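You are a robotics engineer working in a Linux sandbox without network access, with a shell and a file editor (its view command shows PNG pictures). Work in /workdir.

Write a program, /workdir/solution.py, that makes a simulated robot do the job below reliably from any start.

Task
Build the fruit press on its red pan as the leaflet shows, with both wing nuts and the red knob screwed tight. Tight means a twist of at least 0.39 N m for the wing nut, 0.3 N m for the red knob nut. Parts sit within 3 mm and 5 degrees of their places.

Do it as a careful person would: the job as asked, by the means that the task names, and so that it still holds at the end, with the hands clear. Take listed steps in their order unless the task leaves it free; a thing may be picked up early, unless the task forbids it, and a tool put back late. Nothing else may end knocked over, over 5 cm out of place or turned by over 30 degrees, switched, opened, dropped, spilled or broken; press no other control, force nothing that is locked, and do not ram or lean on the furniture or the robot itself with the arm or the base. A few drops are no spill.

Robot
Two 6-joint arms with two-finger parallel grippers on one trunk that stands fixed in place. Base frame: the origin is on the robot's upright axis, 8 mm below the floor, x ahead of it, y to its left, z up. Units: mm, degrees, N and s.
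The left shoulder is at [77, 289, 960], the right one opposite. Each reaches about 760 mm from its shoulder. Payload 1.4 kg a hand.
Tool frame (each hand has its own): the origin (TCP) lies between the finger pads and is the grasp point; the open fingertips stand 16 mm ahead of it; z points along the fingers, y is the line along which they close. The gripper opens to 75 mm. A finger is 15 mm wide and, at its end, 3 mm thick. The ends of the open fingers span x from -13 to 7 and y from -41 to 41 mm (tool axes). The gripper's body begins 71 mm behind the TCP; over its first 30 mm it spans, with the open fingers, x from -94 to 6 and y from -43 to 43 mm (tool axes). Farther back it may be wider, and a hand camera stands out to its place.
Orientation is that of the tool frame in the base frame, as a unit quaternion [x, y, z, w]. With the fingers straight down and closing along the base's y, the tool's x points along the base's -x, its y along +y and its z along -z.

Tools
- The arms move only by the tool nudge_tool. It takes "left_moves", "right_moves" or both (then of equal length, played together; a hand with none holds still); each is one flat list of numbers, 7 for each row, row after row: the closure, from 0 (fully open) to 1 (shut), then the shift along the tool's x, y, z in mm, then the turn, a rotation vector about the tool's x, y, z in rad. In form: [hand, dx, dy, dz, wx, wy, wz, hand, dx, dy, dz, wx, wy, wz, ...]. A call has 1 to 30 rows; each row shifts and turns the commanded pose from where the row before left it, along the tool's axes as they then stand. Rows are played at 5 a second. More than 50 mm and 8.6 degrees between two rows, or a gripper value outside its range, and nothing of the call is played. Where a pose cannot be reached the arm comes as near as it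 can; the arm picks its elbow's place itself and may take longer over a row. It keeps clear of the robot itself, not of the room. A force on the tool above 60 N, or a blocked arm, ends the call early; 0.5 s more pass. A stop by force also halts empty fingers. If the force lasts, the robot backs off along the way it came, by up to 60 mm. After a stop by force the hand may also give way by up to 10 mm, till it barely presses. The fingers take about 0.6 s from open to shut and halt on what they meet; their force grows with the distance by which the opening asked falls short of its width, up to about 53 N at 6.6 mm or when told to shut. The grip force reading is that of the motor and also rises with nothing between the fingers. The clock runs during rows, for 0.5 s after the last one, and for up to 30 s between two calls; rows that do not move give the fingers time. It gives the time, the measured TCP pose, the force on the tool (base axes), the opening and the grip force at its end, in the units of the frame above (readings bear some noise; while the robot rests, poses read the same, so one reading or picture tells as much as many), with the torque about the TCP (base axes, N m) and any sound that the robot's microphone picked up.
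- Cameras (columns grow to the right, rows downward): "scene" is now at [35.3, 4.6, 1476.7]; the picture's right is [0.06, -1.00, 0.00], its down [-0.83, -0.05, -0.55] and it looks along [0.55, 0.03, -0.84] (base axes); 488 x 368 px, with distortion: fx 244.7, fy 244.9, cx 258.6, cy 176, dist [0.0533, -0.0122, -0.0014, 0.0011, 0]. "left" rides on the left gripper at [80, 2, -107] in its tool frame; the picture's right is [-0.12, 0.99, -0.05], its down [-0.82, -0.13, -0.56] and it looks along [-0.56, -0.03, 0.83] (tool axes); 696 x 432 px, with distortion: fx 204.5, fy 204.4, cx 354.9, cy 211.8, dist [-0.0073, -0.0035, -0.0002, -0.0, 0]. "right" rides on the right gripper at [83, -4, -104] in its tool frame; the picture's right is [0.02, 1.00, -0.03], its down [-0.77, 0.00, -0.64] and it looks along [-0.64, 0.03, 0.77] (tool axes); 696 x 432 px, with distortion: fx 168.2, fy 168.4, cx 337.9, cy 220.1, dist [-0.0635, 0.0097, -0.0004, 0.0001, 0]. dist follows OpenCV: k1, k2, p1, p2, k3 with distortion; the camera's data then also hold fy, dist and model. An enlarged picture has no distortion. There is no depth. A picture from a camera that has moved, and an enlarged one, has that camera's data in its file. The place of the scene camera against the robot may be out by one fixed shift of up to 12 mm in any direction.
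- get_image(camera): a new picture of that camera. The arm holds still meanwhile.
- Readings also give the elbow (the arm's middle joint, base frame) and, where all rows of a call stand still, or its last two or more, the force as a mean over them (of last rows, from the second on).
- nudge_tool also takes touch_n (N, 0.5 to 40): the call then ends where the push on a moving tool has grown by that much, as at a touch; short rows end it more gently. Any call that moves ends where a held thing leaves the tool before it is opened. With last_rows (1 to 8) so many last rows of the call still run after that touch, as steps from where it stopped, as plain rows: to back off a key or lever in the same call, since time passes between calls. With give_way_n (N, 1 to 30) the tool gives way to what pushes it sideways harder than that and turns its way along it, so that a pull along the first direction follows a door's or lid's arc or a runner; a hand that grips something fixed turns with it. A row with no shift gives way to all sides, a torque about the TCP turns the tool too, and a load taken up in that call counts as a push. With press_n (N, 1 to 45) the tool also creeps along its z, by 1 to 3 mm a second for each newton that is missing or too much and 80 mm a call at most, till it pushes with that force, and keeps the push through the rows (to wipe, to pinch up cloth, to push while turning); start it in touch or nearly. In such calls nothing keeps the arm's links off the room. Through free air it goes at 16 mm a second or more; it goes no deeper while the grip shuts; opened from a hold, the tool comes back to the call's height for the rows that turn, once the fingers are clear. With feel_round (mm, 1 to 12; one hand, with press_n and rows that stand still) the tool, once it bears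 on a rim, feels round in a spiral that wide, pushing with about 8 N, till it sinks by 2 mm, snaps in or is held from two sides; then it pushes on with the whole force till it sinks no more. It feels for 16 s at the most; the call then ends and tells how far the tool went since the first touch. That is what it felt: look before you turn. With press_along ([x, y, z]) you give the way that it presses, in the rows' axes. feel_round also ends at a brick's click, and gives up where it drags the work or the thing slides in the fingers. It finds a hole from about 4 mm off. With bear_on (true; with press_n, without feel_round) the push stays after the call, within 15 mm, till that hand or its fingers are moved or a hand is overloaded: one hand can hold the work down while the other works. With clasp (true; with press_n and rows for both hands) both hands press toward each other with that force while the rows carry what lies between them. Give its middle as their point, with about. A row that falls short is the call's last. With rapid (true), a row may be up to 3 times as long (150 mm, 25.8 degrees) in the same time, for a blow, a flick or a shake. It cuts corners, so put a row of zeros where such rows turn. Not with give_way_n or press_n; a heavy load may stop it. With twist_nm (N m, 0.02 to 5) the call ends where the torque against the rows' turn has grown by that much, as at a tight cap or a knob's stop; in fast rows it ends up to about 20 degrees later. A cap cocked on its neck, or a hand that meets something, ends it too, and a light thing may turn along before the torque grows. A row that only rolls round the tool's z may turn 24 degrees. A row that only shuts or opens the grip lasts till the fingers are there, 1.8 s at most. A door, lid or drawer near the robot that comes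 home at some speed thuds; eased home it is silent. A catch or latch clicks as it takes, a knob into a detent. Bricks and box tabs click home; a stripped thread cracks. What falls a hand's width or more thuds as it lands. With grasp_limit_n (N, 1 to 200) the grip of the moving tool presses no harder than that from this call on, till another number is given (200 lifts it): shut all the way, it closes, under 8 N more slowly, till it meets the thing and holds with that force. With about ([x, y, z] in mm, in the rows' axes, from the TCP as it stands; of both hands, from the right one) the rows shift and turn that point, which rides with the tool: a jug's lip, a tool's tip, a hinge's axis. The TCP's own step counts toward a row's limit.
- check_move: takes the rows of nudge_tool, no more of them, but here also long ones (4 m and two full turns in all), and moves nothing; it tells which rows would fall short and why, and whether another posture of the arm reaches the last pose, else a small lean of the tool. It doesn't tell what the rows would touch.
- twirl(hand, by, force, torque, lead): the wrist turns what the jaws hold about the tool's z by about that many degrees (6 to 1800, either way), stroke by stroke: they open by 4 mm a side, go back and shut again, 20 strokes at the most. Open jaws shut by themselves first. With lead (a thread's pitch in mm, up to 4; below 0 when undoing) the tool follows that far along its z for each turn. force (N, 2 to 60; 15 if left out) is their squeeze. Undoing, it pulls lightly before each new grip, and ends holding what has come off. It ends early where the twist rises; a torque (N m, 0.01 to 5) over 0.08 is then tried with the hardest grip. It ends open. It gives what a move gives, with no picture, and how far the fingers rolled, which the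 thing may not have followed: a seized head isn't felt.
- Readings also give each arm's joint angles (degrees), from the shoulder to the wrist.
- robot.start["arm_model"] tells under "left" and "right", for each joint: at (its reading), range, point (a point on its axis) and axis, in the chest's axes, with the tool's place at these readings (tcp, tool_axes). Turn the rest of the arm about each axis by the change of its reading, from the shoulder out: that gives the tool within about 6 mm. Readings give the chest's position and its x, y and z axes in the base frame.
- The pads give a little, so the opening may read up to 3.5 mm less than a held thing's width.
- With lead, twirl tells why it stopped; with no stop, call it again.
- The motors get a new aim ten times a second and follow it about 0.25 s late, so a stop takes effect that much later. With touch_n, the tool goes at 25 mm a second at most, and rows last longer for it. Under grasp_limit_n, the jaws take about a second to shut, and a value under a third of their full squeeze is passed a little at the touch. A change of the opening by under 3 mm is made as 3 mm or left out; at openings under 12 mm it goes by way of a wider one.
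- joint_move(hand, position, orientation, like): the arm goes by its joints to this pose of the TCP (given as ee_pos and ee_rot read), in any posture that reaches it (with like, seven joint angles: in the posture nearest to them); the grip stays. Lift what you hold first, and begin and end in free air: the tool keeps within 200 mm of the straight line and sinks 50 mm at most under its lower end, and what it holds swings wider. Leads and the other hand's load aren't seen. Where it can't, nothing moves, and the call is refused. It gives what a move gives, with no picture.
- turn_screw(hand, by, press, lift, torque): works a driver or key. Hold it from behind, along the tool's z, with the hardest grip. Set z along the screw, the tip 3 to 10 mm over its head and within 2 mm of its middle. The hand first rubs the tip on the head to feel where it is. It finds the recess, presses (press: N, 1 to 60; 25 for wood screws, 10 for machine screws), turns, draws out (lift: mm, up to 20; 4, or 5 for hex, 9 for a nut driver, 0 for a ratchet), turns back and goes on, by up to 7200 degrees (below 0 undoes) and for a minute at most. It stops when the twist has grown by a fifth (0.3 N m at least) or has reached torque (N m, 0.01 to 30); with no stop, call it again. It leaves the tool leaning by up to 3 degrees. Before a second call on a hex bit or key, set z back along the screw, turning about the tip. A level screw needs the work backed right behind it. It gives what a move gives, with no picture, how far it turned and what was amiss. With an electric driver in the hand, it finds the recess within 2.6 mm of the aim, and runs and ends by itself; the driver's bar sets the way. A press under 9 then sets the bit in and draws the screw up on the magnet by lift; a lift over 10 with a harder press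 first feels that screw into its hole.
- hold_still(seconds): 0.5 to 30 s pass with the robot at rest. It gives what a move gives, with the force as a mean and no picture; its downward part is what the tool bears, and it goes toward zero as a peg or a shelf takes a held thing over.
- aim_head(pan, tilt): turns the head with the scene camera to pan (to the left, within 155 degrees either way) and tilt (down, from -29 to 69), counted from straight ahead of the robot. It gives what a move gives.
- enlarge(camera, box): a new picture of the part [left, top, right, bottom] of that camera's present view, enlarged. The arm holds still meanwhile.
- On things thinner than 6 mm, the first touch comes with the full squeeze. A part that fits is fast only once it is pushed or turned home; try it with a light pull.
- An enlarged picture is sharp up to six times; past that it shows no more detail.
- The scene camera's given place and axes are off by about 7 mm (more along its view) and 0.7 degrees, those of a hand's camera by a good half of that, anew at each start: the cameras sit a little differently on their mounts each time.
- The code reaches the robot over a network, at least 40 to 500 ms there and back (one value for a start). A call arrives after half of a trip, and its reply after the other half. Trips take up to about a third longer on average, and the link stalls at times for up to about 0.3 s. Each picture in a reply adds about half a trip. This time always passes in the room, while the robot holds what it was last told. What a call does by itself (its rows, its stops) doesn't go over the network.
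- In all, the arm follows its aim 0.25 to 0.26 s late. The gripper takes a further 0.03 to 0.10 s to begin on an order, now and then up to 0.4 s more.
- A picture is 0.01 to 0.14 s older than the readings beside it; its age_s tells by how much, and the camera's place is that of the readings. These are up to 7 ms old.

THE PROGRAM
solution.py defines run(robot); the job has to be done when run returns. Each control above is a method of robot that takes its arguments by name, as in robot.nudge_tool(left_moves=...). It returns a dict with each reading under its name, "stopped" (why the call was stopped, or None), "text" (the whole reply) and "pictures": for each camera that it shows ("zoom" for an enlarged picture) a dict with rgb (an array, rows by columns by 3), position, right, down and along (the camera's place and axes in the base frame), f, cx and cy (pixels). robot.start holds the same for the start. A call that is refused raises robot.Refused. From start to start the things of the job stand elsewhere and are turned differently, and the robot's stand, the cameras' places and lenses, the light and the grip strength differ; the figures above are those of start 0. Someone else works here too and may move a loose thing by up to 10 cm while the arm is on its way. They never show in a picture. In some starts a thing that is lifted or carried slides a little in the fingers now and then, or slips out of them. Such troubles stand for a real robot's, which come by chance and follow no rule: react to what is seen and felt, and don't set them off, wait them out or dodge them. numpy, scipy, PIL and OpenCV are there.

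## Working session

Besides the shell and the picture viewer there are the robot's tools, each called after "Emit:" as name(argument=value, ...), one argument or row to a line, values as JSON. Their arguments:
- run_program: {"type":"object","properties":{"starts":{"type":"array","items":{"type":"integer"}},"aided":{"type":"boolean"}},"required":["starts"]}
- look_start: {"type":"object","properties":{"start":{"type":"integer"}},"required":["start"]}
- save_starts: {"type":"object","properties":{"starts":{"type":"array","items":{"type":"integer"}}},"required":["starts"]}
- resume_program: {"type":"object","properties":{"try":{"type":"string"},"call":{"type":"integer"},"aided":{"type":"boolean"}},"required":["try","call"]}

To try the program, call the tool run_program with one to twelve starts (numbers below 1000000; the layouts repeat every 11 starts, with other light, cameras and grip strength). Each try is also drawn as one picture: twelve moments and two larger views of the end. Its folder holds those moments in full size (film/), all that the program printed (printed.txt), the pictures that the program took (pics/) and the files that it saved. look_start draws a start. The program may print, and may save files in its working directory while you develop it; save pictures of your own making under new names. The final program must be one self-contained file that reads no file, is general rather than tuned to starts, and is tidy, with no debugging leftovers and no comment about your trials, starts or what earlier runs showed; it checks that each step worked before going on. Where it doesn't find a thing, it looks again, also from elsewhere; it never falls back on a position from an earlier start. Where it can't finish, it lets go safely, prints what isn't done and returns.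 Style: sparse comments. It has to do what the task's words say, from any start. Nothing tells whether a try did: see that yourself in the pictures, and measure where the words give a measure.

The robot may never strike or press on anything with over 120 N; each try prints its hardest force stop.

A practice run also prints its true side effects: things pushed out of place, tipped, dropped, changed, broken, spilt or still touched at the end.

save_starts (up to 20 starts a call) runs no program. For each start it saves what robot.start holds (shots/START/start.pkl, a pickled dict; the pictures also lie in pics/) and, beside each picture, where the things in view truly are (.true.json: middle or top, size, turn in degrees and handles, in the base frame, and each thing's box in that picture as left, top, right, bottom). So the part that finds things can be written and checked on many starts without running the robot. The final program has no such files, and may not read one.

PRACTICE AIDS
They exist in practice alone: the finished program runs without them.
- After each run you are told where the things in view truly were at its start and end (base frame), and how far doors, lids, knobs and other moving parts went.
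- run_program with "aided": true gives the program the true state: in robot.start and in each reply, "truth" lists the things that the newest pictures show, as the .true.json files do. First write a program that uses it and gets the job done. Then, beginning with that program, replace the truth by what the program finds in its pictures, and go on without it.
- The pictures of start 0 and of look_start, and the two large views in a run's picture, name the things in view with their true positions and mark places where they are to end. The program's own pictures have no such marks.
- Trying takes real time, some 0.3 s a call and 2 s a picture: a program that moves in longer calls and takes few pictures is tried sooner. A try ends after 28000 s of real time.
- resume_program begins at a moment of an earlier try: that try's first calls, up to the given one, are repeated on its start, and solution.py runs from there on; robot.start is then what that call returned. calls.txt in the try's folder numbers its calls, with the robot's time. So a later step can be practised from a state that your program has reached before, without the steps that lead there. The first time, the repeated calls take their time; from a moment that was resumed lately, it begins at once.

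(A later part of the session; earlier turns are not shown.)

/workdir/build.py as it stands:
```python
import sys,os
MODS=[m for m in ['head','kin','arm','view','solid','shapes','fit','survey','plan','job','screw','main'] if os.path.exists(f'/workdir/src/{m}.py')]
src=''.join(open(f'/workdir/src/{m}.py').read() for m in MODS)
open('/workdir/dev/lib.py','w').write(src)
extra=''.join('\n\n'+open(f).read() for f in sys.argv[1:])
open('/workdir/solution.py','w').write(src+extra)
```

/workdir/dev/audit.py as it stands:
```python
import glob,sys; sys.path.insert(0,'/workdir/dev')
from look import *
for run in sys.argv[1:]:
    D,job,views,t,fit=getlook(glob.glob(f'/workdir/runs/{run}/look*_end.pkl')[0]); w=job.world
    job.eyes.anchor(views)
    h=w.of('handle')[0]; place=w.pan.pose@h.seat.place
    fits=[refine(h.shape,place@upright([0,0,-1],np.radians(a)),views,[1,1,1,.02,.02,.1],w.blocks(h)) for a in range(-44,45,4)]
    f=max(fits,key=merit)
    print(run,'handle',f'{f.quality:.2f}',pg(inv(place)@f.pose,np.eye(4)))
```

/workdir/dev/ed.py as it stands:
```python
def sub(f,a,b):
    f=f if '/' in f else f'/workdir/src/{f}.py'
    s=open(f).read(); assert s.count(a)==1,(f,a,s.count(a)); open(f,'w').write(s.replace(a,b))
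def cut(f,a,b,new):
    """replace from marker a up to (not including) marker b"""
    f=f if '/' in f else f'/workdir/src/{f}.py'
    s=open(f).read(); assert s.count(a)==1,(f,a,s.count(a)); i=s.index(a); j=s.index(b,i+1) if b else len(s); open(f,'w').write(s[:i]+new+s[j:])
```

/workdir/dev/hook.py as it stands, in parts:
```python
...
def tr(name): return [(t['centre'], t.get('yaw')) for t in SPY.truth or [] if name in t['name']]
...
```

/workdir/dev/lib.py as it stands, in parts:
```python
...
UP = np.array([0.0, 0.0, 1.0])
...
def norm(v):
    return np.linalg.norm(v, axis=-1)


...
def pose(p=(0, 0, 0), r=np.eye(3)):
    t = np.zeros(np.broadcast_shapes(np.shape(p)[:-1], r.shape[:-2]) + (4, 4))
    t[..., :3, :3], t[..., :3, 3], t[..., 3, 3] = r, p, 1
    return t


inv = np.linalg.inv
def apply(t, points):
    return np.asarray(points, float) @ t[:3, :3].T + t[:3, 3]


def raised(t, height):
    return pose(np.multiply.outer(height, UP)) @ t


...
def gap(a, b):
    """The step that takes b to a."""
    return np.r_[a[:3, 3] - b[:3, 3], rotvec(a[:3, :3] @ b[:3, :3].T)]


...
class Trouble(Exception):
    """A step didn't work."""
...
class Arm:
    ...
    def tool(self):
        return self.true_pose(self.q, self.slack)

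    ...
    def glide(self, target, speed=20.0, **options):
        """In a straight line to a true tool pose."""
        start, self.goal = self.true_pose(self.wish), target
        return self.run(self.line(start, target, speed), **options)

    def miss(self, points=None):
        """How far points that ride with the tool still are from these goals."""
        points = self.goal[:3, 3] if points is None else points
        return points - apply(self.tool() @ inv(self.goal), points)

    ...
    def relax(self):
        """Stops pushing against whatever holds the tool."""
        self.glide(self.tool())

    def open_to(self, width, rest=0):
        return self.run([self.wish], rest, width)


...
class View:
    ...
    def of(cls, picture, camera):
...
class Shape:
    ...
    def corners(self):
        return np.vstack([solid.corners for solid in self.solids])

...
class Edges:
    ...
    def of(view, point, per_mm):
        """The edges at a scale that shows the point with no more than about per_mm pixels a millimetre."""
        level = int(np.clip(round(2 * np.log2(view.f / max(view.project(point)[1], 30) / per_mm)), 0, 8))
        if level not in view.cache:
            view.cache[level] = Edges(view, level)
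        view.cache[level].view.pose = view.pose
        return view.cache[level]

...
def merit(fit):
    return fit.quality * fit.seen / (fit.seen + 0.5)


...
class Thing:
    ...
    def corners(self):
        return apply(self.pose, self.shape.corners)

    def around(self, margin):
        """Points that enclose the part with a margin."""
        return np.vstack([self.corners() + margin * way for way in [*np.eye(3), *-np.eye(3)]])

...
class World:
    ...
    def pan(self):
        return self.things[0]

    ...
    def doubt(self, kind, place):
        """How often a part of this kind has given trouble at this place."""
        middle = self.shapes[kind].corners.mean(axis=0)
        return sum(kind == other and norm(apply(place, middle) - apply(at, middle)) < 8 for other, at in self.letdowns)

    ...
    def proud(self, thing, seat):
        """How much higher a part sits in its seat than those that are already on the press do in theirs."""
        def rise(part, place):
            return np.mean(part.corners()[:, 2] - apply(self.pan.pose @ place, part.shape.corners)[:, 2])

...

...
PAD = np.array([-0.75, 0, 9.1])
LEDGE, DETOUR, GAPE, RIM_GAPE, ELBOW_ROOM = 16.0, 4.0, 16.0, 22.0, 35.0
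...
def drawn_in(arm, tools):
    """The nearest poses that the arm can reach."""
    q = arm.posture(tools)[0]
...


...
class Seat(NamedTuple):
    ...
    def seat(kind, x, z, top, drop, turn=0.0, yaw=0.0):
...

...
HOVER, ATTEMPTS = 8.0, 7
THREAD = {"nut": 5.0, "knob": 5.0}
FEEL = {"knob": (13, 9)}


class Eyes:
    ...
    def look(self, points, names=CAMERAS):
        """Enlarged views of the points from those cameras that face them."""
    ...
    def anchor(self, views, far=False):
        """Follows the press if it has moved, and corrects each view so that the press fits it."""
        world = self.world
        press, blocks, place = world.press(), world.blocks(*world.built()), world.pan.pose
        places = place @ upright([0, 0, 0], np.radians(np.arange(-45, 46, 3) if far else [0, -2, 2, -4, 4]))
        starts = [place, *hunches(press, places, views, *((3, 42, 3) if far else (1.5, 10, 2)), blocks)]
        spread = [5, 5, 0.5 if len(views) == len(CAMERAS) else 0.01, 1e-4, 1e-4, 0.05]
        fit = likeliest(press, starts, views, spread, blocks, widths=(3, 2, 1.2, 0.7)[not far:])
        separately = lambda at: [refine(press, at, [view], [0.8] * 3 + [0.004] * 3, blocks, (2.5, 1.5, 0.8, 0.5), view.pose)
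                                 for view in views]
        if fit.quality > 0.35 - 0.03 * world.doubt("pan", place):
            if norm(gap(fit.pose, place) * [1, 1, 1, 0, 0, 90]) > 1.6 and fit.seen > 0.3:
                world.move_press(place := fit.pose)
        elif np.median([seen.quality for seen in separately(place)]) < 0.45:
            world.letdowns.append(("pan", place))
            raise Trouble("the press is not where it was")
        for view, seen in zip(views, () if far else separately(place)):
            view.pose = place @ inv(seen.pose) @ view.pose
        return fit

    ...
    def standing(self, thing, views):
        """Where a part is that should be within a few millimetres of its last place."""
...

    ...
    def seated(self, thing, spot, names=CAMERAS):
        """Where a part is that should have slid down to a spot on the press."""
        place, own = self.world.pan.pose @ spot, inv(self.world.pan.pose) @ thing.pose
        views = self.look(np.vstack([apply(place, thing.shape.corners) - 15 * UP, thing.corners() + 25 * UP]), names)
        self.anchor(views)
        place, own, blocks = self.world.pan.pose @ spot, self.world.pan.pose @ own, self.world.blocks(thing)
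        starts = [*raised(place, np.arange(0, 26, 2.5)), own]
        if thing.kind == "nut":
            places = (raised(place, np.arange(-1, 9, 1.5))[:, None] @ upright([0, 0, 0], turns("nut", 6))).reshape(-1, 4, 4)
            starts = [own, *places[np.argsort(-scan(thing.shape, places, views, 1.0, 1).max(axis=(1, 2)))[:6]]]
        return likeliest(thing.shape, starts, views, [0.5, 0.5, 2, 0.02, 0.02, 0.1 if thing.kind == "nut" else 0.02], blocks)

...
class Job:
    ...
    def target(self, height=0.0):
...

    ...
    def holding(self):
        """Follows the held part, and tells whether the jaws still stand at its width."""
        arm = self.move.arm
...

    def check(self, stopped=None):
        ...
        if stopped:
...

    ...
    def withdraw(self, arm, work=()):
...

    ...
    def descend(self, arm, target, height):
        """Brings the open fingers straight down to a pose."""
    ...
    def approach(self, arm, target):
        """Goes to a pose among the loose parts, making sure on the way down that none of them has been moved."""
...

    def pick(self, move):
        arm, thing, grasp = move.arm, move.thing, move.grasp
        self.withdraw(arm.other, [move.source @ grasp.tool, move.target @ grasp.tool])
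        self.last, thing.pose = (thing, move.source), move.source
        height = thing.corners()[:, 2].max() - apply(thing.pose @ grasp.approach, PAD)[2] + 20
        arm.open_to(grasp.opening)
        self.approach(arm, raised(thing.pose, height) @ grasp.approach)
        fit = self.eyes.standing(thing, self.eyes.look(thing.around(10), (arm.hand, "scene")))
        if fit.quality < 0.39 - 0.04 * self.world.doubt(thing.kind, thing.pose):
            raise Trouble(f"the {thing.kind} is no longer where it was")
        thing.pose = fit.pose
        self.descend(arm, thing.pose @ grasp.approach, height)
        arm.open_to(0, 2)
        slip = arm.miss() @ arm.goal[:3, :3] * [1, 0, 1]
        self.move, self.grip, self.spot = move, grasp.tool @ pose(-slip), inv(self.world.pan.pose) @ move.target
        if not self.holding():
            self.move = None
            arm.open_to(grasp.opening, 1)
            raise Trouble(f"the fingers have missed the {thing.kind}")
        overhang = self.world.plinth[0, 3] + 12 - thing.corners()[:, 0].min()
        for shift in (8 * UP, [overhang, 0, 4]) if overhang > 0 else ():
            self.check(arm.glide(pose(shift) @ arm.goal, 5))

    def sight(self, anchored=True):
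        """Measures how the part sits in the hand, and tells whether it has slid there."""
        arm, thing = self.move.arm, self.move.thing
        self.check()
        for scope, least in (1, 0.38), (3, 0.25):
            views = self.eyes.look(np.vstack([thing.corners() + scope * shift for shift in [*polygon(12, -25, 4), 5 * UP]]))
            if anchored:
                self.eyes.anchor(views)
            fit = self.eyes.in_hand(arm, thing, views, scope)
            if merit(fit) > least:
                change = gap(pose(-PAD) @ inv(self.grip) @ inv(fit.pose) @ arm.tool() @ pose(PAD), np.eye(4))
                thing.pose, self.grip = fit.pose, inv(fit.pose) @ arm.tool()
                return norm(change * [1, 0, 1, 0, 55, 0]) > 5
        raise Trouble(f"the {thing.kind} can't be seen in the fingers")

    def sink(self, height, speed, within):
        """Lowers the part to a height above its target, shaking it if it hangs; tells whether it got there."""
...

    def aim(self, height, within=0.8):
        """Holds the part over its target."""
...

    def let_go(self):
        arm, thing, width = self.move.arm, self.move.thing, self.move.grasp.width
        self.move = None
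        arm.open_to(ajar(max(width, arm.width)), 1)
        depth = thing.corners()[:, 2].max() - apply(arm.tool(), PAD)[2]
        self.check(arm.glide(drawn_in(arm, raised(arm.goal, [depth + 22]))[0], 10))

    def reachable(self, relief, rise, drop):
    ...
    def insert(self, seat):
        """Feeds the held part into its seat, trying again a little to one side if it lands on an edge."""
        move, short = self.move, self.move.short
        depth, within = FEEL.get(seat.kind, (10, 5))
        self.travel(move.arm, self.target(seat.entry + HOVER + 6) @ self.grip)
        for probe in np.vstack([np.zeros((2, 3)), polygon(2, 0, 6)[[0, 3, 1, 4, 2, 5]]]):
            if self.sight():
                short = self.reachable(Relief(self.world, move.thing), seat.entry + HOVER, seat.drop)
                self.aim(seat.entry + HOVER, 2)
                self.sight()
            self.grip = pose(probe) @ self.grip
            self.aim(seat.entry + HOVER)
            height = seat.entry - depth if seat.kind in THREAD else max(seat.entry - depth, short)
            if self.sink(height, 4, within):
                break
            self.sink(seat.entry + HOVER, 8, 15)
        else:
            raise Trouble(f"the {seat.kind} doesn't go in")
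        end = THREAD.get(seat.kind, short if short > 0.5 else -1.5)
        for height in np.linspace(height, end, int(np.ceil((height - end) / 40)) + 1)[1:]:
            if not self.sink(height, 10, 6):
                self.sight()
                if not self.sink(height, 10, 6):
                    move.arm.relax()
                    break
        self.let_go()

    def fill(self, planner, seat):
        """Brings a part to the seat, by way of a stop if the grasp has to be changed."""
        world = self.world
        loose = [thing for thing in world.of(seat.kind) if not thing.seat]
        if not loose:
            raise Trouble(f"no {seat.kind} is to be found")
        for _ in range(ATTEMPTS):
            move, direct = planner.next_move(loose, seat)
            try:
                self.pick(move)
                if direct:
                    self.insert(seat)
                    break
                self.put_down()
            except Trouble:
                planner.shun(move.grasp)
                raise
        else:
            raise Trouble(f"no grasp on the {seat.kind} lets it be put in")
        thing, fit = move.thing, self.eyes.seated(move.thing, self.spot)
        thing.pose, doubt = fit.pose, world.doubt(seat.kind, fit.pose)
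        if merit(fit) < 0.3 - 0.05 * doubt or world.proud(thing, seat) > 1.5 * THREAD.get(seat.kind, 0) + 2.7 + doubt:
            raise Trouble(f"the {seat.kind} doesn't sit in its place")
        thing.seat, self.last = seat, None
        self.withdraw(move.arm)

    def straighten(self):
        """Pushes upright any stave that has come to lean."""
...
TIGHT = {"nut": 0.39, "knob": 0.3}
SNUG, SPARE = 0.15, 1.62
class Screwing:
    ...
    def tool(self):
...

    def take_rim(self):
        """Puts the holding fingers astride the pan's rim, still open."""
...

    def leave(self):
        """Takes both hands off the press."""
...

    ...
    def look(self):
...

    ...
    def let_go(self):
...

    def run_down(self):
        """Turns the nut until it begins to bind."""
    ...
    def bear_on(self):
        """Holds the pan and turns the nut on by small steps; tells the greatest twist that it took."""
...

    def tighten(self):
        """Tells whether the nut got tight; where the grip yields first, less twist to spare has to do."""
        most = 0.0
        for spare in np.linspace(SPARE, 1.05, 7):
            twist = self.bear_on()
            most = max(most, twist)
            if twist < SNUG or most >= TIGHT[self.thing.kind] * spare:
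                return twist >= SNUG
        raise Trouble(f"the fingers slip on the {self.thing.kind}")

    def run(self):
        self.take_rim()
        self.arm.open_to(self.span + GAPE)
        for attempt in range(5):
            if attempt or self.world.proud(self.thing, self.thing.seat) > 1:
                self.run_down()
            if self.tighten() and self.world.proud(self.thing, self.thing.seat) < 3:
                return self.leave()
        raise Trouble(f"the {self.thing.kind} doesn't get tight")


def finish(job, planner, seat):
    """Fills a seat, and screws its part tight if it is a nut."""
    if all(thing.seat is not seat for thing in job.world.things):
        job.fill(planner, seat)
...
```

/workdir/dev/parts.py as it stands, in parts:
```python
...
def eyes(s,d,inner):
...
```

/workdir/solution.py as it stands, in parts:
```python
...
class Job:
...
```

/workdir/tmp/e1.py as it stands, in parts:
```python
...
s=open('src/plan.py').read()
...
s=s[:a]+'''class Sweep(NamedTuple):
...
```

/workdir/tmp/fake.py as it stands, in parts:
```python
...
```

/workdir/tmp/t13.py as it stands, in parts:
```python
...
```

View /workdir/tmp/a.png

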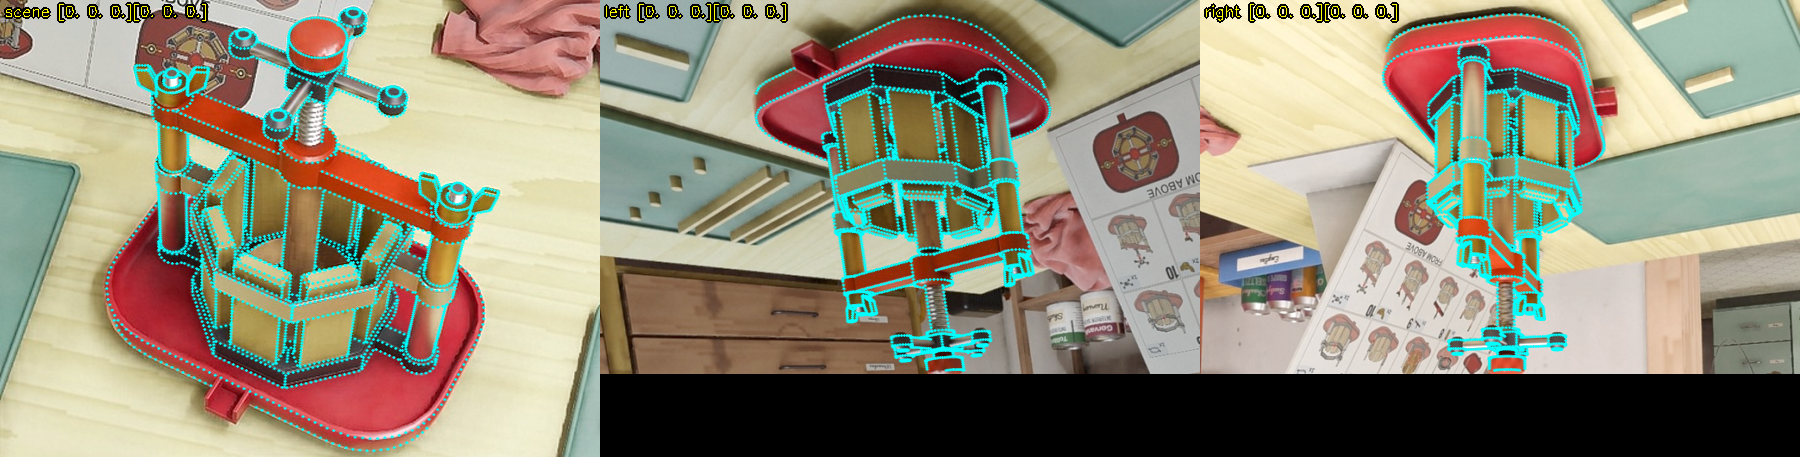

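```bash
cd /workdir && cp solution.py tmp/sol_038.py
grep -n "def ajar" -A4 src/plan.py; sed -n 1,84p src/plan.py; sed -n 136,470p src/plan.py
```

```text
59:def ajar(width):
60-    return max(width + 6, 12.5)
61-
62-
63-class Grasp(NamedTuple):


CELL, CORNER, CELLS = 1.5, np.array([-90.0, -750.0]), np.array([720, 1000])
MARGINS = [1.5, 3, 4.5, 7.5, 12, 18, 30, 42]
CRAMP = np.array([12, 5, 2.2, 0.7, 0])
PAD = np.array([-0.75, 0, 9.1])
LEDGE, DETOUR, GAPE, RIM_GAPE, ELBOW_ROOM = 16.0, 4.0, 16.0, 22.0, 35.0
WALL = np.array([-110, 610, 0])
TILTS, LEANS, AZIMUTHS = (np.radians(np.arange(*span)) for span in [(-30, 91, 7.5), (0, 90, 7.5), (0, 360, 5)])


class Relief:
    """The heights of everything on the table and of the wall beyond its left end, widened by each of the margins."""

    def __init__(self, world, but=None, bare=None, more=()):
        heights, ledges = (np.full(CELLS, world.table + z, np.float32) for z in (TRAY, LEDGE))
        if bare is not None:
            corners = apply(bare, but.shape.corners)
            middle, radius = cv2.minEnclosingCircle(self.cells(corners)[:, ::-1].astype(np.float32))
            for ground in heights, ledges:
                cv2.circle(ground, np.int32(middle), int(radius + 22 / CELL), corners[:, 2].min(), -1)
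        for point in world.clutter[np.argsort(world.clutter[:, 2])]:
            cv2.circle(heights, self.cells(point)[::-1], int(14 / CELL), point[2] + 4, -1)
        for shape, place in [(PLINTH, world.plinth), *world.blocks(but), *more]:
            for solid in shape.solids:
                self.stamp(heights, solid, place)
        x, y = self.cells(world.pan.home[:3, 3] + WALL)
        heights[x:, y:], self.maps = 2000, []
        for step in np.diff([0, *MARGINS]) / CELL:
            disc = norm(np.moveaxis(np.mgrid[-step:step + 1, -step:step + 1], 0, -1)) < step + 0.3
            heights = cv2.dilate(heights, disc.astype(np.uint8))
            self.maps.append(heights.ravel())
            heights = np.maximum(heights, ledges)

    @staticmethod
    def cells(points):
        return np.clip(((points[..., :2] - CORNER) / CELL + 0.5).astype(np.int32), 0, CELLS - 1)

    def stamp(self, heights, solid, place):
        cells = self.cells(apply(place, solid.corners))
        window = tuple(slice(a, b + 1) for a, b in zip(cells.min(axis=0), cells.max(axis=0)))
        planes = solid.planes @ inv(place)
        rise = np.where(np.abs(planes[:, 2]) < 1e-4, 1e-4, planes[:, 2])
        z = (0.4 - (np.moveaxis(np.mgrid[window], 0, -1) * CELL + CORNER) @ planes[:, :2].T - planes[:, 3]) / rise
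        top, bottom = z[..., rise > 0].min(axis=-1), z[..., rise < 0].max(axis=-1)
        heights[window] = np.maximum(heights[window], np.where(top > bottom, top - 0.4, 0))

    def excess(self, points, levels):
        """For each level of margin, how far each set of points must rise to be clear."""
        cells = self.cells(points) @ [CELLS[1], 1]
        return np.array([(self.maps[level][cells] - points[..., 2]).max(axis=-1) for level in levels])

    def lift(self, arm, tools, points, levels):
        """The same for tool poses, with points that ride on the tool, and with the arm."""
        placed = points @ np.swapaxes(tools[:, :3, :3], 1, 2) + tools[:, None, :3, 3]
        return np.maximum(self.excess(placed, levels) + 1.5, np.max(self.excess(arm.links(tools), [-2, -1]) + [[44], [30]], axis=0))


def ajar(width):
    return max(width + 6, 12.5)


class Grasp(NamedTuple):
    """The tool in the part's frame once the jaws have shut, and before that, as they may turn the part."""
    tool: np.ndarray
    width: float
    approach: np.ndarray
    opening: float
    cost: float


class Hold(NamedTuple):
    """Where to pinch a part: the height of the fingertips, the width there, and the hand's azimuth in degrees."""
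    low: float
    width: float
    cost: float = 0.0
    azimuth: float = 0.0
    at: tuple = (0, 0)
    twist: float = 0.0


def band_holds(radius, width, depths):
    return [Hold(low, width, cost + abs(along) / 10, flat + side, turned([radius, along, 0], np.radians(flat))[:2])
            for flat in (45, 90, 135) for side in (-90, 90) for along in (-9, 0, 9) for low, cost in depths]


def twins(kind, shape):
    """The turns that leave a part looking the same."""
    count = SYMMETRY.get(kind, 24)
    spins = upright([0, 0, 0], np.arange(count) * 2 * np.pi / count)
    if kind in REVERSIBLE:
        return np.vstack([spins, spins @ pose(UP * shape.corners[:, 2].max(), rot_x(np.pi))])
    return spins


def rate(arm, relief, tools, opening, rise, drop=0.0):
    """What it costs to come straight down by rise to each tool pose, and how far above it to let go."""
    cost, short = np.full(len(tools), np.inf), np.zeros(len(tools))
    margin = np.minimum(arm.margin(tools), arm.margin(raised(tools, rise)) + 3)
    usable = np.flatnonzero((margin > 3) & (tools[:, 2, 2] < 0.1) & (np.abs(tools[:, 2, 1]) < 0.3))
    points = arm.skin(opening)
    for some in np.array_split(usable, len(usable) // 100 + 1):
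        lift = relief.lift(arm, tools[some], points, range(len(CRAMP))).clip(0)
        price = np.where(lift > drop, np.inf, CRAMP[:, None] + 3 * lift / (drop + 3))
        cost[some] = price.min(axis=0) + (18 - margin[some]).clip(0) ** 2 / 45
        short[some] = lift[price.argmin(axis=0), np.arange(len(some))]
    return cost, short


class Reach(NamedTuple):
    """For each of a list of grasps, the best way for an arm to hold a part at one place."""
    cost: np.ndarray
    part: np.ndarray
    short: np.ndarray


def reach(arm, relief, places, tools, openings, rise, drop=0.0):
    tools, openings = np.array(tools), np.array(openings)
    best = Reach(np.zeros(len(tools)), np.zeros(tools.shape), np.zeros(len(tools)))
    for opening in np.unique(openings):
        some = np.flatnonzero(openings == opening)
        rated = rate(arm, relief, (places @ tools[some, None]).reshape(-1, 4, 4), opening, rise, drop)
        cost, short = np.reshape(rated, (2, len(some), -1))
        pick = np.arange(len(some)), cost.argmin(axis=1)
        best.cost[some], best.part[some], best.short[some] = cost[pick], places[pick[1]], short[pick]
    return best


class Move(NamedTuple):
    cost: float
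    arm: Arm
    thing: Thing
    grasp: Grasp
    source: np.ndarray
    target: np.ndarray
    short: float


class Planner:
    """Chooses arm, grasp and part for one kind of part."""

    def __init__(self, rig, world, kind):
        self.arms, self.world = list(rig.arms.values()), world
        self.grasps = list(grasps(HOLDS[kind], world.shapes[kind], world.size, self.arms[0].palm))
        self.twins, self.waists = twins(kind, world.shapes[kind]), zip(world.attitudes(kind)[1:], WAISTS.get(kind, ()))

    def allow_lying(self, thing):
        """Adds the grasps for a part that has fallen over."""
        size = self.world.size
        for attitude, waist in self.waists:
            holds = lying_holds(pose(attitude[:3, 3] / size, attitude[:3, :3]), *waist)
            self.grasps += grasps(holds, thing.shape, size, self.arms[0].palm, attitude)

    def picks(self, relief, place):
        """The jaws can turn a part only about the upright, and between the rails of a tray they would turn the tray too."""
        approaches, tools = np.array([g.approach for g in self.grasps]), np.array([g.tool for g in self.grasps])
        picks = {arm: reach(arm, relief, place @ self.twins, approaches, [g.opening for g in self.grasps], 35) for arm in self.arms}
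        racked = any(norm(gap(place, thing.home)[:3]) < 10 for thing in self.world.of("stave")
                     if thing.home[2, 3] > self.world.table + TRAY / 2)
        for pick in picks.values():
            turn = (pick.part @ (tools - approaches))[:, :3, :3]
            pick.cost[:] += np.where(norm(turn[:, 2]) > 0.2, np.inf, 20 * racked * norm(turn[:, :, 1]))
        return picks

    def puts(self, relief, place, entry=20.0, drop=0.0):
        return {arm: reach(arm, relief, place @ self.twins, [g.tool for g in self.grasps],
                           [ajar(g.width) for g in self.grasps], entry + 15, drop) for arm in self.arms}

    def join(self, thing, picks, puts):
        total = np.array([picks[arm].cost + puts[arm].cost + [g.cost for g in self.grasps] for arm in self.arms])
        which, k = np.unravel_index(total.argmin(), total.shape)
        arm = self.arms[which]
        return Move(total.min() + self.world.doubt(thing.kind, thing.pose), arm, thing, self.grasps[k],
                    picks[arm].part[k], puts[arm].part[k], puts[arm].short[k])

    def shun(self, grasp):
        """Makes a grasp that has failed, and those like it, dearer."""
        self.grasps = [g._replace(cost=g.cost + 2 * (norm(gap(g.approach, grasp.approach)[3:]) < 0.15)) for g in self.grasps]

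    def next_move(self, things, seat):
        """The best move towards the seat, and whether it ends there or at a stop where the grasp is changed."""
        fallen = [thing for thing in things if tipped(thing.pose)]
        if fallen:
            self.allow_lying(fallen[0])
        puts = self.puts(Relief(self.world), self.world.pan.pose @ seat.place, seat.entry, seat.drop)
        picks = {thing: self.picks(Relief(self.world, thing, thing.pose), thing.pose) for thing in things}
        best = min((self.join(thing, picks[thing], puts) for thing in things), key=lambda move: move.cost)
        cost, direct = best.cost, True
        thing = min(things, key=lambda t: min((r.cost + [g.cost for g in self.grasps]).min() for r in picks[t].values()))
        for relief, place in stops(self.world, thing) if cost > DETOUR + 3 else ():
            first = self.join(thing, picks[thing], self.puts(relief, place))
            total = first.cost + DETOUR
            if total < cost and (total := total + self.join(thing, self.picks(relief, place), puts).cost) < cost:
                best, cost, direct = first, total, False
        if np.isinf(cost) and thing in fallen:
            (cost, best), direct = self.lay_anew(thing, picks[thing], puts), False
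        if np.isinf(cost):
            raise Trouble(f"no arm can bring a {seat.kind} to its place")
        return best, direct

    def lay_anew(self, thing, picks, puts):
        """The cost and the move that lay a fallen part down so that it can next be stood up or seated."""
        options = [(np.inf, None)]
        for relief, place in stops(self.world, thing, thing.pose[:3, :3]):
            first = self.join(thing, picks, self.puts(relief, place))
            if first.cost < options[0][0]:
                foot = pose(np.r_[place[:2, 3], apply(place, thing.shape.corners)[:, 2].min()])
                again, ends = self.picks(relief, place), [puts, self.puts(relief, foot @ pose(r=rot_z(yaw_of(place))))]
                options.append((first.cost + min(self.join(thing, again, end).cost for end in ends), first))
                options.sort(key=lambda option: option[0])
        return options[0]

    def order(self, group):
        """The seats in an order that leaves room for the fingers: the reverse of taking the easiest out first."""
        world, order = self.world, []
        standing = {Thing(seat.kind, world.shapes[seat.kind], world.pan.pose @ seat.place): seat for seat in group}

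        def effort(thing):
            relief = Relief(world, more=[(other.shape, other.pose) for other in standing if other is not thing])
            puts = self.puts(relief, thing.pose, standing[thing].entry, standing[thing].drop)
            return min((r.cost + [g.cost for g in self.grasps]).min() for r in puts.values())

        while standing:
            order.insert(0, standing.pop(min(standing, key=effort)))
        return order


class Sweep(NamedTuple):
    """A stroke on a nut: the tilt of the fingers, and the azimuths between which they swing."""
    cost: float
    tilt: float
    low: float
    high: float


def turning_grasp(kind, tilt, size):
    """On a wing nut the fingers reach equally far to both sides, so that both wings can bear on them."""
    return grasp_at(Hold(4.7, 18.8, at=(13 * tilt - 6.5, 0)) if kind == "nut" else Hold(6, 29.5), tilt, size)


def turning_costs(arm, world, thing):
    """Tool poses on a nut, by tilt and azimuth, and what each costs."""
    relief, round_about = Relief(world, thing), upright((world.pan.pose @ thing.seat.place)[:3, 3], AZIMUTHS)
    tools = np.vstack([round_about @ turning_grasp(thing.kind, tilt, world.size).tool for tilt in LEANS])
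    cost = rate(arm, relief, tools, SPAN[thing.kind] * world.size + GAPE, 30)[0] + 1.5 * LEANS.repeat(len(AZIMUTHS)) ** 2
    cost[np.isinf(rate(arm, relief, tools, turning_grasp(thing.kind, 0, world.size).width, 0)[0])] = np.inf
    return tools, cost


def best_sweep(costs, counts, starts=0.0, play=0.0):
    """The best stroke of so many notches; by azimuth, starts is the cost of beginning there and play the notches lost."""
    sweeps = []
    for count in counts:
        worst = np.max([np.roll(costs, k, axis=1) for k in range(count + 1)], axis=0)
        worst += starts + 70 / np.maximum(count - play, 0.3)
        tilt, high = np.unravel_index(worst.argmin(), worst.shape)
        sweeps.append(Sweep(worst.min(), LEANS[tilt], AZIMUTHS[high] - AZIMUTHS[count], AZIMUTHS[high]))
    return min(sweeps)


def free_sweep(costs, kind):
    return best_sweep(costs, (18, 36) if kind == "nut" else (10, 14, 18, 24, 30, 36))


def firm_sweep(costs, kind, yaw):
    """A stroke for tightening; friction alone won't do for a wing nut, so its wings have to trail the fingers."""
    if kind != "nut":
        return best_sweep(costs, (6, 10))
    trail = (np.degrees(yaw - AZIMUTHS) + 15) % 180 - 15
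    return best_sweep(costs, (3, 5, 7, 10, 14), np.interp(trail, [35, 60, 90, 100], [0, 4, 30, 200]), (25 - trail).clip(0) / 5)


def rim_grasps(size):
    """Tool poses in the pan's frame that pinch the straight parts of its rim."""
    spots = [upright([0, 0, 0], k * np.pi / 2) @ pose([out * size, along * size, 3.3], rot_y(lean))
             for k, (out, half) in enumerate([(114.3, 33), (76.5, 72)] * 2) for along in (-half, half) for lean in (0, 0.1, 0.2)]
    return np.vstack([spots @ grasp_at(Hold(0, 0, 0, side), tilt, size).tool
                      for side in (-90, 90) for tilt in np.radians(np.arange(-15, 58, 3))])


def share_out(rig, world, thing):
    """Which arm holds the pan by its rim and how, and what each pose on the nut then costs the other."""
    options, tools, at = [], world.pan.pose @ rim_grasps(world.size), (world.pan.pose @ thing.seat.place)[:3, 3]
    for holder, turner in itertools.permutations(rig.arms.values()):
        cost = rate(holder, Relief(world), tools, RIM_GAPE, 35)[0] + 15 * np.abs(tools[:, 2, 1])
        cost -= norm((tools @ [0, 0, -100, 1])[:, :2] - at[:2]) / 40
        turning, effort = turning_costs(turner, world, thing)
        usable = np.isfinite(effort)
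        while np.isfinite(cost.min()) and usable.any():
            k, total = cost.argmin(), effort.copy()
            balls = holder.balls(tools[k])
            room = np.minimum(turner.room(turning[usable], balls), turner.room(raised(turning[usable], 30), balls))
            total[usable] += np.where(room < ELBOW_ROOM, np.inf, (2 - room / ELBOW_ROOM).clip(0) * 2)
            total = total.reshape(len(LEANS), -1)
            firm = np.mean([firm_sweep(total, thing.kind, yaw).cost for yaw in turns(thing.kind, 15)])
            options.append((cost[k] + free_sweep(total, thing.kind).cost + firm, holder, inv(world.pan.pose) @ tools[k], total))
            cost[norm((tools - tools[k]) @ [0, 0, -100, 1]) < 15] = np.inf
    if not np.isfinite(min([option[0] for option in options], default=np.inf)):
        raise Trouble(f"the arms can't both hold the pan and turn the {thing.kind}")
    return min(options, key=lambda option: option[0])[1:]


def stops(world, thing, axes=np.eye(3)):
    """Free places, well apart and near the pan, where a part could be left; each with the relief to judge it by."""
    corners, lying = thing.shape.corners @ axes.T, tipped(axes)
    attitude = pose(-np.r_[corners[:, :2].mean(axis=0) * lying, corners[:, 2].min()], axes)
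    radius = norm(apply(attitude, thing.shape.corners)[:, :2]).max()
    footprint = np.vstack([polygon(r, 0, 16) for r in np.linspace(0, radius, 5)])
    spots = np.vstack([world.flats, world.clearings]) if radius < 30 or lying else world.clearings[:3 if radius < 60 else 2]
    spots = spots[np.argsort(norm(spots - world.pan.at * [0.8, 0.3, 1]))]
    crowded = Relief(world, thing).excess((spots * [1, 1, 0] + UP * (world.table + LEDGE + 1))[:, None] + footprint, [6])[0] > 0
    chosen = []
    for spot in spots[~crowded] if lying or thing.kind != "beam" else ():
        if len(chosen) < 7 and all(norm(spot - other) > 70 for other in chosen):
            chosen.append(spot)
            relief = Relief(world, thing, pose(spot) @ attitude)
            for yaw in turns(thing.kind, 30 if lying else 22.5, lying):
                yield relief, upright(spot, yaw) @ attitude


def refuge(world, move, grip):
    """Where to leave a held part: at a free place or else where it was found, and upright if the arm can hold it so."""
    thing, grips = move.thing, [grip, move.grasp.tool]
    options = [(np.inf, move.source, move.grasp.tool)]
    for relief, place in itertools.chain(stops(world, thing), [(Relief(world, thing, thing.home), thing.home)]):
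        best = reach(move.arm, relief, place @ twins(thing.kind, thing.shape), grips, [ajar(move.grasp.width)] * 2, 35, 3)
        options += zip(best.cost + [0, 12] + 5 * (place is thing.home), best.part, grips)
        if best.cost[0] < 3:
            break
    _, level, tool = min(options, key=lambda option: option[0])
    place = level @ tool @ inv(grip)
    return raised(place, apply(level, thing.shape.corners)[:, 2].min() - apply(place, thing.shape.corners)[:, 2].min())


def prod(rig, world, thing):
    """Which arm pushes a leaning stave upright with its shut fingertips, and from which tool pose to which."""
    top = thing.shape.corners[:, 2].max() * UP
    there = apply(world.pan.pose @ thing.seat.place, top)
    way = unit((there - apply(thing.pose, top)) * [1, 1, 0])
    axes = np.vstack([leaning(AZIMUTHS[::2], tilt) for tilt in TILTS[2:-3]])
    fingers = np.vstack([apply(at, shape.skin) for shape, at in jaws(pose(-PAD), 0)]) @ np.swapaxes(axes, 1, 2)
    low = fingers[..., 2].min(axis=1)
    tip, ahead = [np.where(fingers[..., 2] < low[:, None] + depth, fingers @ way, -np.inf).max(axis=1) for depth in (4, 8)]
    middle = there - np.outer(ahead + 7, way) - np.outer(low + 8, UP)
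    ends = np.vstack([pose(middle + aside * np.cross(UP, way), axes) @ pose(-PAD) for aside in (0, -11, 11)])
    starts, reliefs, arms = pose(-14 * way) @ ends, [Relief(world), Relief(world, thing)], list(rig.arms.values())
    costs = np.add.outer([0, 2, 2], ahead - tip).ravel() + [
        sum(rate(arm, relief, tools, 0, 25)[0] for relief, tools in zip(reliefs, (starts, ends))) for arm in arms]
    if np.isinf(costs.min()):
        raise Trouble("no arm can reach the stave that leans")
    which, k = np.unravel_index(costs.argmin(), costs.shape)
    return arms[which], starts[k], ends[k]


def drawn_in(arm, tools):
    """The nearest poses that the arm can reach."""
    q = arm.posture(tools)[0]
    q += np.outer((JOINT_LOW[2] + arm.offset[2] - q[:, 2]).clip(0), [0, -0.5, 1, -0.5, 0, 0])
    return arm.base @ fk(arm.hand, q.clip(JOINT_LOW + arm.offset, JOINT_HIGH + arm.offset))


def route(arm, relief, balls, start, end, points):
    """Rows that go up from one tool pose, over everything, and down to another."""
    for level, aside in (5, 0), (4, 0), (3, 0), (3, 30), (3, -30), (2, 0), (2, 30), (2, -30):
        if rows := arch(arm, relief, balls, start, end, points, level, aside):
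            return rows
    raise Trouble("there is no clear way for the arm")


def arch(arm, relief, balls, start, end, points, level, aside):
    columns, heights = [], np.arange(0, 330, 15)
    for tool in start, end:
        stack = drawn_in(arm, pose(np.outer(np.interp(heights, [30, 90], [0, aside]), [0, 1, 0])) @ raised(tool, heights))
        tight, free = relief.lift(arm, stack, points, [0, level])
        blocked = (tight > 0) & (norm(stack[:, :2, 3] - tool[:2, 3]) > 1.5)
        stack = stack[:np.argmax(np.r_[False, blocked[1:], True])]
        columns.append([stack[:k + 1] for k in np.flatnonzero(free[:len(stack)] < -1.5 * level)[::-1][::2]])
    detours = [(a, b, bow) for a, b in itertools.product(*columns) for bow in (0, 0.15, 0.3, 0.5)]
    along = np.linspace(0, 1, 45)[:, None]
    for up, down, bow in sorted(detours, key=lambda d: len(d[0]) + len(d[1]) + 20 * d[2]):
        hump = np.array([0, -bow, bow / 3, 0, 0, 0])
        path = lambda a, b, s: a + s * (b - a) + 4 * s * (1 - s) * hump
        tools = arm.base @ fk(arm.hand, path(arm.posture(up[-1])[0], arm.posture(down[-1])[0], along))
        room = arm.room(np.vstack([up, tools, down]), balls)
        if (relief.lift(arm, tools, points, [level]).max() < -1.5 * level and
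                room.min() > min(ELBOW_ROOM, room[0], room[-len(down)]) - 8):
            up, down = [np.array([arm.joints_for(tool) for tool in column]) for column in ([start, *up[1:]], [end, *down[1:]])]
            return arm.through(up) + arm.rows(functools.partial(path, up[-1], down[-1])) + arm.through(down[::-1])
    return None


def facing(arm, world, spots, azimuths, point):
    """Tool poses at the spots, and how badly the hand's camera sees the point from each."""
    tools = np.vstack([pose(spot, leaning(azimuths, tilt)) for spot in spots for tilt in np.radians([35, 43, 51, 59])])
    seen = unit((inv(tools) @ np.r_[point, 1])[:, :3] - arm.mount[:3, 3])
    cramped = Relief(world).lift(arm, tools, arm.skin(75)[::9], [6])[0] > -10
    return tools, norm(seen - unit([-0.35, 0, 1])) + (10 - arm.margin(tools)).clip(0) + 20 * cramped


def lookout(arm, world, work=()):
    """A tool pose to one side, above everything, with a view of the press and clear of the other arm's way between two poses."""
    spots = [[x, np.clip(world.pan.at[1] - SIDE[arm.hand] * aside, -600, 600), world.table + 310]
             for x in (240, 290, 340) for aside in range(380, 700, 60)]
    tools, cost = facing(arm, world, spots, SIDE[arm.hand] * np.radians(np.arange(10, 90, 8)), world.pan.at + 90 * UP)
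    cost += norm(tools[:, :3, 3] - world.pan.at) / 300
    if len(work):
        other = arm.other
        ends = other.posture(drawn_in(other, raised(np.array(work), 150)))[0]
        for tool in [work[0], *other.base @ fk(other.hand, np.linspace(*ends, 4))]:
            cost += (2 * ELBOW_ROOM - arm.room(tools, other.balls(tool))).clip(0) / 20
    return tools[cost.argmin()]


def vantage(arm, world, point, side):
    """A tool pose above everything, with a closer view of a point from one side."""
    x, y, _ = point - base_of(arm.hand)
    azimuths = np.arctan2(y, x) + side * np.linspace(0.2, 0.9, 6)
    spots = [np.maximum(point - turned([back, 0, -290], azimuths[3]), [200, -600, 0]) for back in range(0, 400, 50)]
    tools, cost = facing(arm, world, spots, azimuths, point)
```

```bash
cd /workdir && cat > tmp/e40.py <<'EOF'
import sys; sys.path.insert(0,'dev')
from ed import *
cut('job','    def pick(self, move):','    def sight(self','''    def pick(self, move):
        arm, thing, grasp = move.arm, move.thing, move.grasp
        self.withdraw(arm.other, [move.source @ grasp.tool, move.target @ grasp.tool])
        self.last, self.spot, thing.pose = (thing, move.source), inv(self.world.pan.pose) @ move.target, move.source
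        arm.open_to(grasp.opening)
        self.approach(arm, raised(thing.pose @ grasp.approach, headroom(thing, thing.pose @ grasp.approach)))
        fit = self.eyes.standing(thing, self.eyes.look(thing.around(10), (arm.hand, "scene")))
        if fit.quality < 0.39 - 0.04 * self.world.doubt(thing.kind, thing.pose):
            raise Trouble(f"the {thing.kind} is no longer where it was")
        thing.pose = fit.pose
        self.take(move)
        overhang = self.world.plinth[0, 3] + 12 - thing.corners()[:, 0].min()
        for shift in (8 * UP, [overhang, 0, 4]) if overhang > 0 else ():
            self.check(arm.glide(pose(shift) @ arm.goal, 5))

    def take(self, move):
        """Comes down on a part and shuts the fingers on it."""
        arm, thing, grasp = move.arm, move.thing, move.grasp
        self.descend(arm, thing.pose @ grasp.approach, headroom(thing, thing.pose @ grasp.approach))
        arm.open_to(0, 2)
        slip = arm.miss() @ arm.goal[:3, :3] * [1, 0, 1]
        self.move, self.grip = move, grasp.tool @ pose(-slip)
        if not self.holding():
            self.move = None
            arm.open_to(grasp.opening, 1)
            raise Trouble(f"the fingers have missed the {thing.kind}")

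''')
sub('job','''        depth = thing.corners()[:, 2].max() - apply(arm.tool(), PAD)[2]
        self.check(arm.glide(drawn_in(arm, raised(arm.goal, [depth + 22]))[0], 10))
''','''        self.check(arm.glide(drawn_in(arm, raised(arm.goal, [headroom(thing, arm.tool()) + 2]))[0], 10))
''')
sub('plan','''class Grasp(NamedTuple):''','''def headroom(thing, tool):
    """How far the tool has to rise for its fingers to be above a part."""
    return thing.corners()[:, 2].max() - apply(tool, PAD)[2] + 20


class Grasp(NamedTuple):''')
sub('job','''        end = THREAD.get(seat.kind, short if short > 0.5 else -1.5)
''','''        end = short + HOVER if seat.kind in UNGUIDED else THREAD.get(seat.kind, short if short > 0.5 else -1.5)
''')
sub('job','''                    move.arm.relax()
                    break
        self.let_go()
''','''                    move.arm.relax()
                    return self.let_go()
        if seat.kind in UNGUIDED:
            self.ease_down(short)
        self.let_go()

    def ease_down(self, short):
        self.aim(short + 4, 0.6)
        self.sink(short - 0.5, 2, 15)

    def confirm(self, move, seat):
        """Makes sure that a part sits in its seat; one that nothing guides is set down anew until it is in the middle."""
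        world, thing = self.world, move.thing
        for within in np.linspace(1.3, 2.5, 5):
            fit = self.eyes.seated(thing, self.spot)
            thing.pose, doubt = fit.pose, world.doubt(seat.kind, fit.pose)
            if merit(fit) < 0.3 - 0.05 * doubt or world.proud(thing, seat) > 1.5 * THREAD.get(seat.kind, 0) + 2.7 + doubt:
                break
            aside = gap(fit.pose, self.target())[:3] * [1, 1, 0]
            if seat.kind not in UNGUIDED or norm(aside) < within:
                return
            thing.pose = pose(aside) @ self.target()
            move.arm.open_to(move.grasp.opening)
            self.take(move._replace(grasp=move.grasp._replace(tool=self.grip, approach=self.grip)))
            self.ease_down(move.short)
            self.let_go()
        raise Trouble(f"the {seat.kind} doesn't sit in its place")
''')
cut('job','''        thing, fit = move.thing, self.eyes.seated(move.thing, self.spot)''','''        self.withdraw(move.arm)

    def straighten''','''        self.confirm(move, seat)
        move.thing.seat, self.last = seat, None
''')
sub('job','''        world = self.world
        loose = [thing for thing in world.of(seat.kind) if not thing.seat]''','''        loose = [thing for thing in self.world.of(seat.kind) if not thing.seat]''')
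sub('job','''FEEL = {"knob": (13, 9)}
''','''FEEL = {"knob": (13, 9)}
UNGUIDED = ("plate",)
''')
sub('job','''np.arange(0, 26, 2.5)), own]''','''np.arange(0, 11 if thing.seat else 26, 2.5)), own]''')
cut('screw','    def tighten(self):',None,'''    def tighten(self):
        """Tells the twist at which the nut got tight, if it did; where the grip yields first, less to spare has to do."""
        most = 0.0
        for spare in np.linspace(SPARE, 1.05, 7):
            twist = self.bear_on()
            most = max(most, twist)
            if twist < SNUG:
                return None
            if most >= TIGHT[self.thing.kind] * spare:
                return most
        raise Trouble(f"the fingers slip on the {self.thing.kind}")

    def run(self):
        self.take_rim()
        self.arm.open_to(self.span + GAPE)
        for attempt in range(5):
            if attempt or self.world.proud(self.thing, self.thing.seat) > 1:
                self.run_down()
            twist = self.tighten()
            if twist and self.world.proud(self.thing, self.thing.seat) < 3:
                print(f"The {self.thing.kind} is tight at {twist:.2f} N m.")
                return self.leave()
        raise Trouble(f"the {self.thing.kind} doesn't get tight")
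''')
EOF
python3 tmp/e40.py && python3 build.py dev/hook.py tmp/t13.py && python3 tmp/fake.py 2>&1 | tail -8; grep -B1 -A3 "MOVE plate" runs/038_start32/log.txt | cut -c1-100; grep STATE runs/038_start32/log.txt | sed -n 12,16p; grep -h "MOVE plate" runs/*/log.txt | sed 's/.*\]//' | sort | uniq -c | sort -rn | head -30
cat > tmp/t14.py <<'EOF'
def extra(job,kind):
    if kind=='plate': raise RuntimeError('stop')
_confirm=Job.confirm
def confirm(s,move,seat):
    thing=move.thing
    for k in range(3):
        fit=s.eyes.seated(thing,s.spot); aside=gap(fit.pose,s.target())[:3]*[1,1,0]; print(aside,tr('plate'),tr('foot'))
        thing.pose=pose(aside)@s.target(); move.arm.open_to(move.grasp.opening)
        s.take(move._replace(grasp=move.grasp._replace(tool=s.grip,approach=s.grip)))
        spot=s.spot
        if k in (0,2): s.spot=pose([2.3*(k==0),2.3*(k==2),0])@spot
        s.ease_down(move.short); s.let_go(); s.spot=spot
    _confirm(s,move,seat)
Job.confirm=confirm
EOF
```

```text
The nut is tight at 0.60 N m.
 576  1074  1182   ASKEW []
 576  1074  1182 MOVE plate [ 369.4 -114.1  752.6] left direct cost 0.4 tilt 30 w 20.5 short 0.0
 582  1089  1191     WATCH [-3.1  2.3 -0.6] [ 0.9 -0.2 -0.7] 0.00/0.0 0.57/1.0 0.67/1.4 0.69/1.6 0.6
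 584  1089  1193     standing q0.65 s1.7 [ 0.2 -0.2  0.3][ 0.  -0.4 -0. ]
 588  1100  1197     descended [ 0.2 -0.1 -0.4][-0.1  0.1 -0.1] [ 1.  -0.3  0.1]
 541  1017  1121 STATE 541 
 573  1074  1177 STATE 573 
 607  1138  1232 STATE 607 
 644  1205  1300 STATE 644 
 675  1262  1362 STATE 675 
      3  right direct cost 0.1 tilt 15 w 21.6 short 0.0
      3  left direct cost 0.6 tilt 38 w 20.4 short 0.0
      3  left direct cost 0.2 tilt 23 w 20.3 short 0.0
      2  right direct cost 0.2 tilt 23 w 20.7 short 0.0
      2  right direct cost 0.2 tilt 23 w 20.6 short 0.0
      2  right direct cost 0.1 tilt 15 w 21.2 short 0.0
      2  right direct cost 0.1 tilt 15 w 21.1 short 0.0
      2  left direct cost 0.6 tilt 38 w 21.3 short 0.0
      2  left direct cost 0.4 tilt 30 w 20.5 short 0.0
      1  right direct cost 0.2 tilt 23 w 21.5 short 0.0
      1  right direct cost 0.2 tilt 23 w 21.4 short 0.0
      1  left direct cost 13.6 tilt 60 w 21.3 short 0.0
      1  left direct cost 0.6 tilt 38 w 20.3 short 0.0
      1  left direct cost 0.4 tilt 30 w 21.9 short 0.0
      1  left direct cost 0.4 tilt 30 w 21.8 short 0.0
      1  left direct cost 0.4 tilt 30 w 20.6 short 0.0
```

```bash
cd /workdir && python3 build.py dev/hook.py tmp/t13.py tmp/t14.py && sed -n 570,576p runs/038_start32/calls.txt | cut -c1-100
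```

```text
570 1065.5 s enlarge
571 1065.9 s enlarge
572 1072.9 s nudge_tool
573 1074.5 s nudge_tool
574 1074.8 s enlarge
575 1075.2 s enlarge
576 1075.5 s enlarge
```

Emit:
resume_program(
  try="038_start32",
  call=573,
  aided=true,
)

```text
start 32: the program ran to its end; ended at 1265 s after 108 calls; force stops 0; side effects: none; picture: runs/039_start32/film.png
truly, at the start (base frame, mm): press pan middle [553.0, 130.0, 840.0], turned -95.0 degrees; foot ring middle [361.0, 424.0, 763.0], turned 126.0 degrees; oak stave middle [511.0, -114.0, 801.0], turned 107.0 degrees; oak stave middle [538.0, -164.0, 801.0], turned 89.0 degrees; oak stave middle [556.0, -210.0, 801.0], turned 79.0 degrees; oak stave middle [674.0, -202.0, 796.0], turned -71.0 degrees; oak stave middle [795.0, -176.0, 796.0], turned -165.0 degrees; oak stave middle [695.0, -124.0, 796.0], turned -147.0 degrees; oak stave middle [611.0, -164.0, 801.0], turned 96.0 degrees; oak stave middle [731.0, -282.0, 796.0], turned -68.0 degrees; long sleeve middle [488.0, -264.0, 785.0], turned -58.0 degrees; short sleeve middle [466.0, -115.0, 775.0], turned 72.0 degrees; long sleeve middle [497.0, -78.0, 785.0], turned 161.0 degrees; short sleeve middle [514.0, -210.0, 775.0], turned 54.0 degrees; top hoop middle [522.0, 441.0, 763.0], turned -130.0 degrees; press plate middle [370.0, -118.0, 817.0], turned -118.0 degrees
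truly, at the end (base frame, mm): press pan middle [553.0, 130.0, 840.0], turned -95.0 degrees; foot ring middle [561.0, 130.0, 775.0], turned 85.0 degrees; oak stave middle [602.0, 163.0, 817.0], turned 130.0 degrees; oak stave middle [614.0, 125.0, 817.0], turned 85.0 degrees; oak stave middle [595.0, 89.0, 817.0], turned 40.0 degrees; oak stave middle [521.0, 96.0, 817.0], turned -50.0 degrees; oak stave middle [528.0, 169.0, 817.0], turned -140.0 degrees; oak stave middle [557.0, 77.0, 817.0], turned 175.0 degrees; oak stave middle [567.0, 181.0, 817.0], turned 175.0 degrees; oak stave middle [510.0, 134.0, 817.0], turned -95.0 degrees; long sleeve middle [553.0, 40.0, 808.0], turned -71.0 degrees; short sleeve middle [466.0, -115.0, 775.0], turned 72.0 degrees; long sleeve middle [569.0, 218.0, 808.0], turned 103.0 degrees; short sleeve middle [514.0, -210.0, 775.0], turned 54.0 degrees; top hoop middle [561.0, 129.0, 847.0], turned -95.0 degrees; press plate middle [561.0, 131.0, 829.0], turned -147.0 degrees
state 573 0.00046627214025757313
[2.4 0.4 0. ] [([564.0, 129.0, 829.0], -147.0)] [([562.0, 129.0, 775.0], 85.0)]
[0.1 1.1 0. ] [([561.0, 131.0, 829.0], -148.0)] [([562.0, 130.0, 775.0], 85.0)]
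[0.8 0.2 0. ] [([562.0, 130.0, 829.0], -147.0)] [([562.0, 130.0, 775.0], 85.0)]
FAILED RuntimeError('stop')
```

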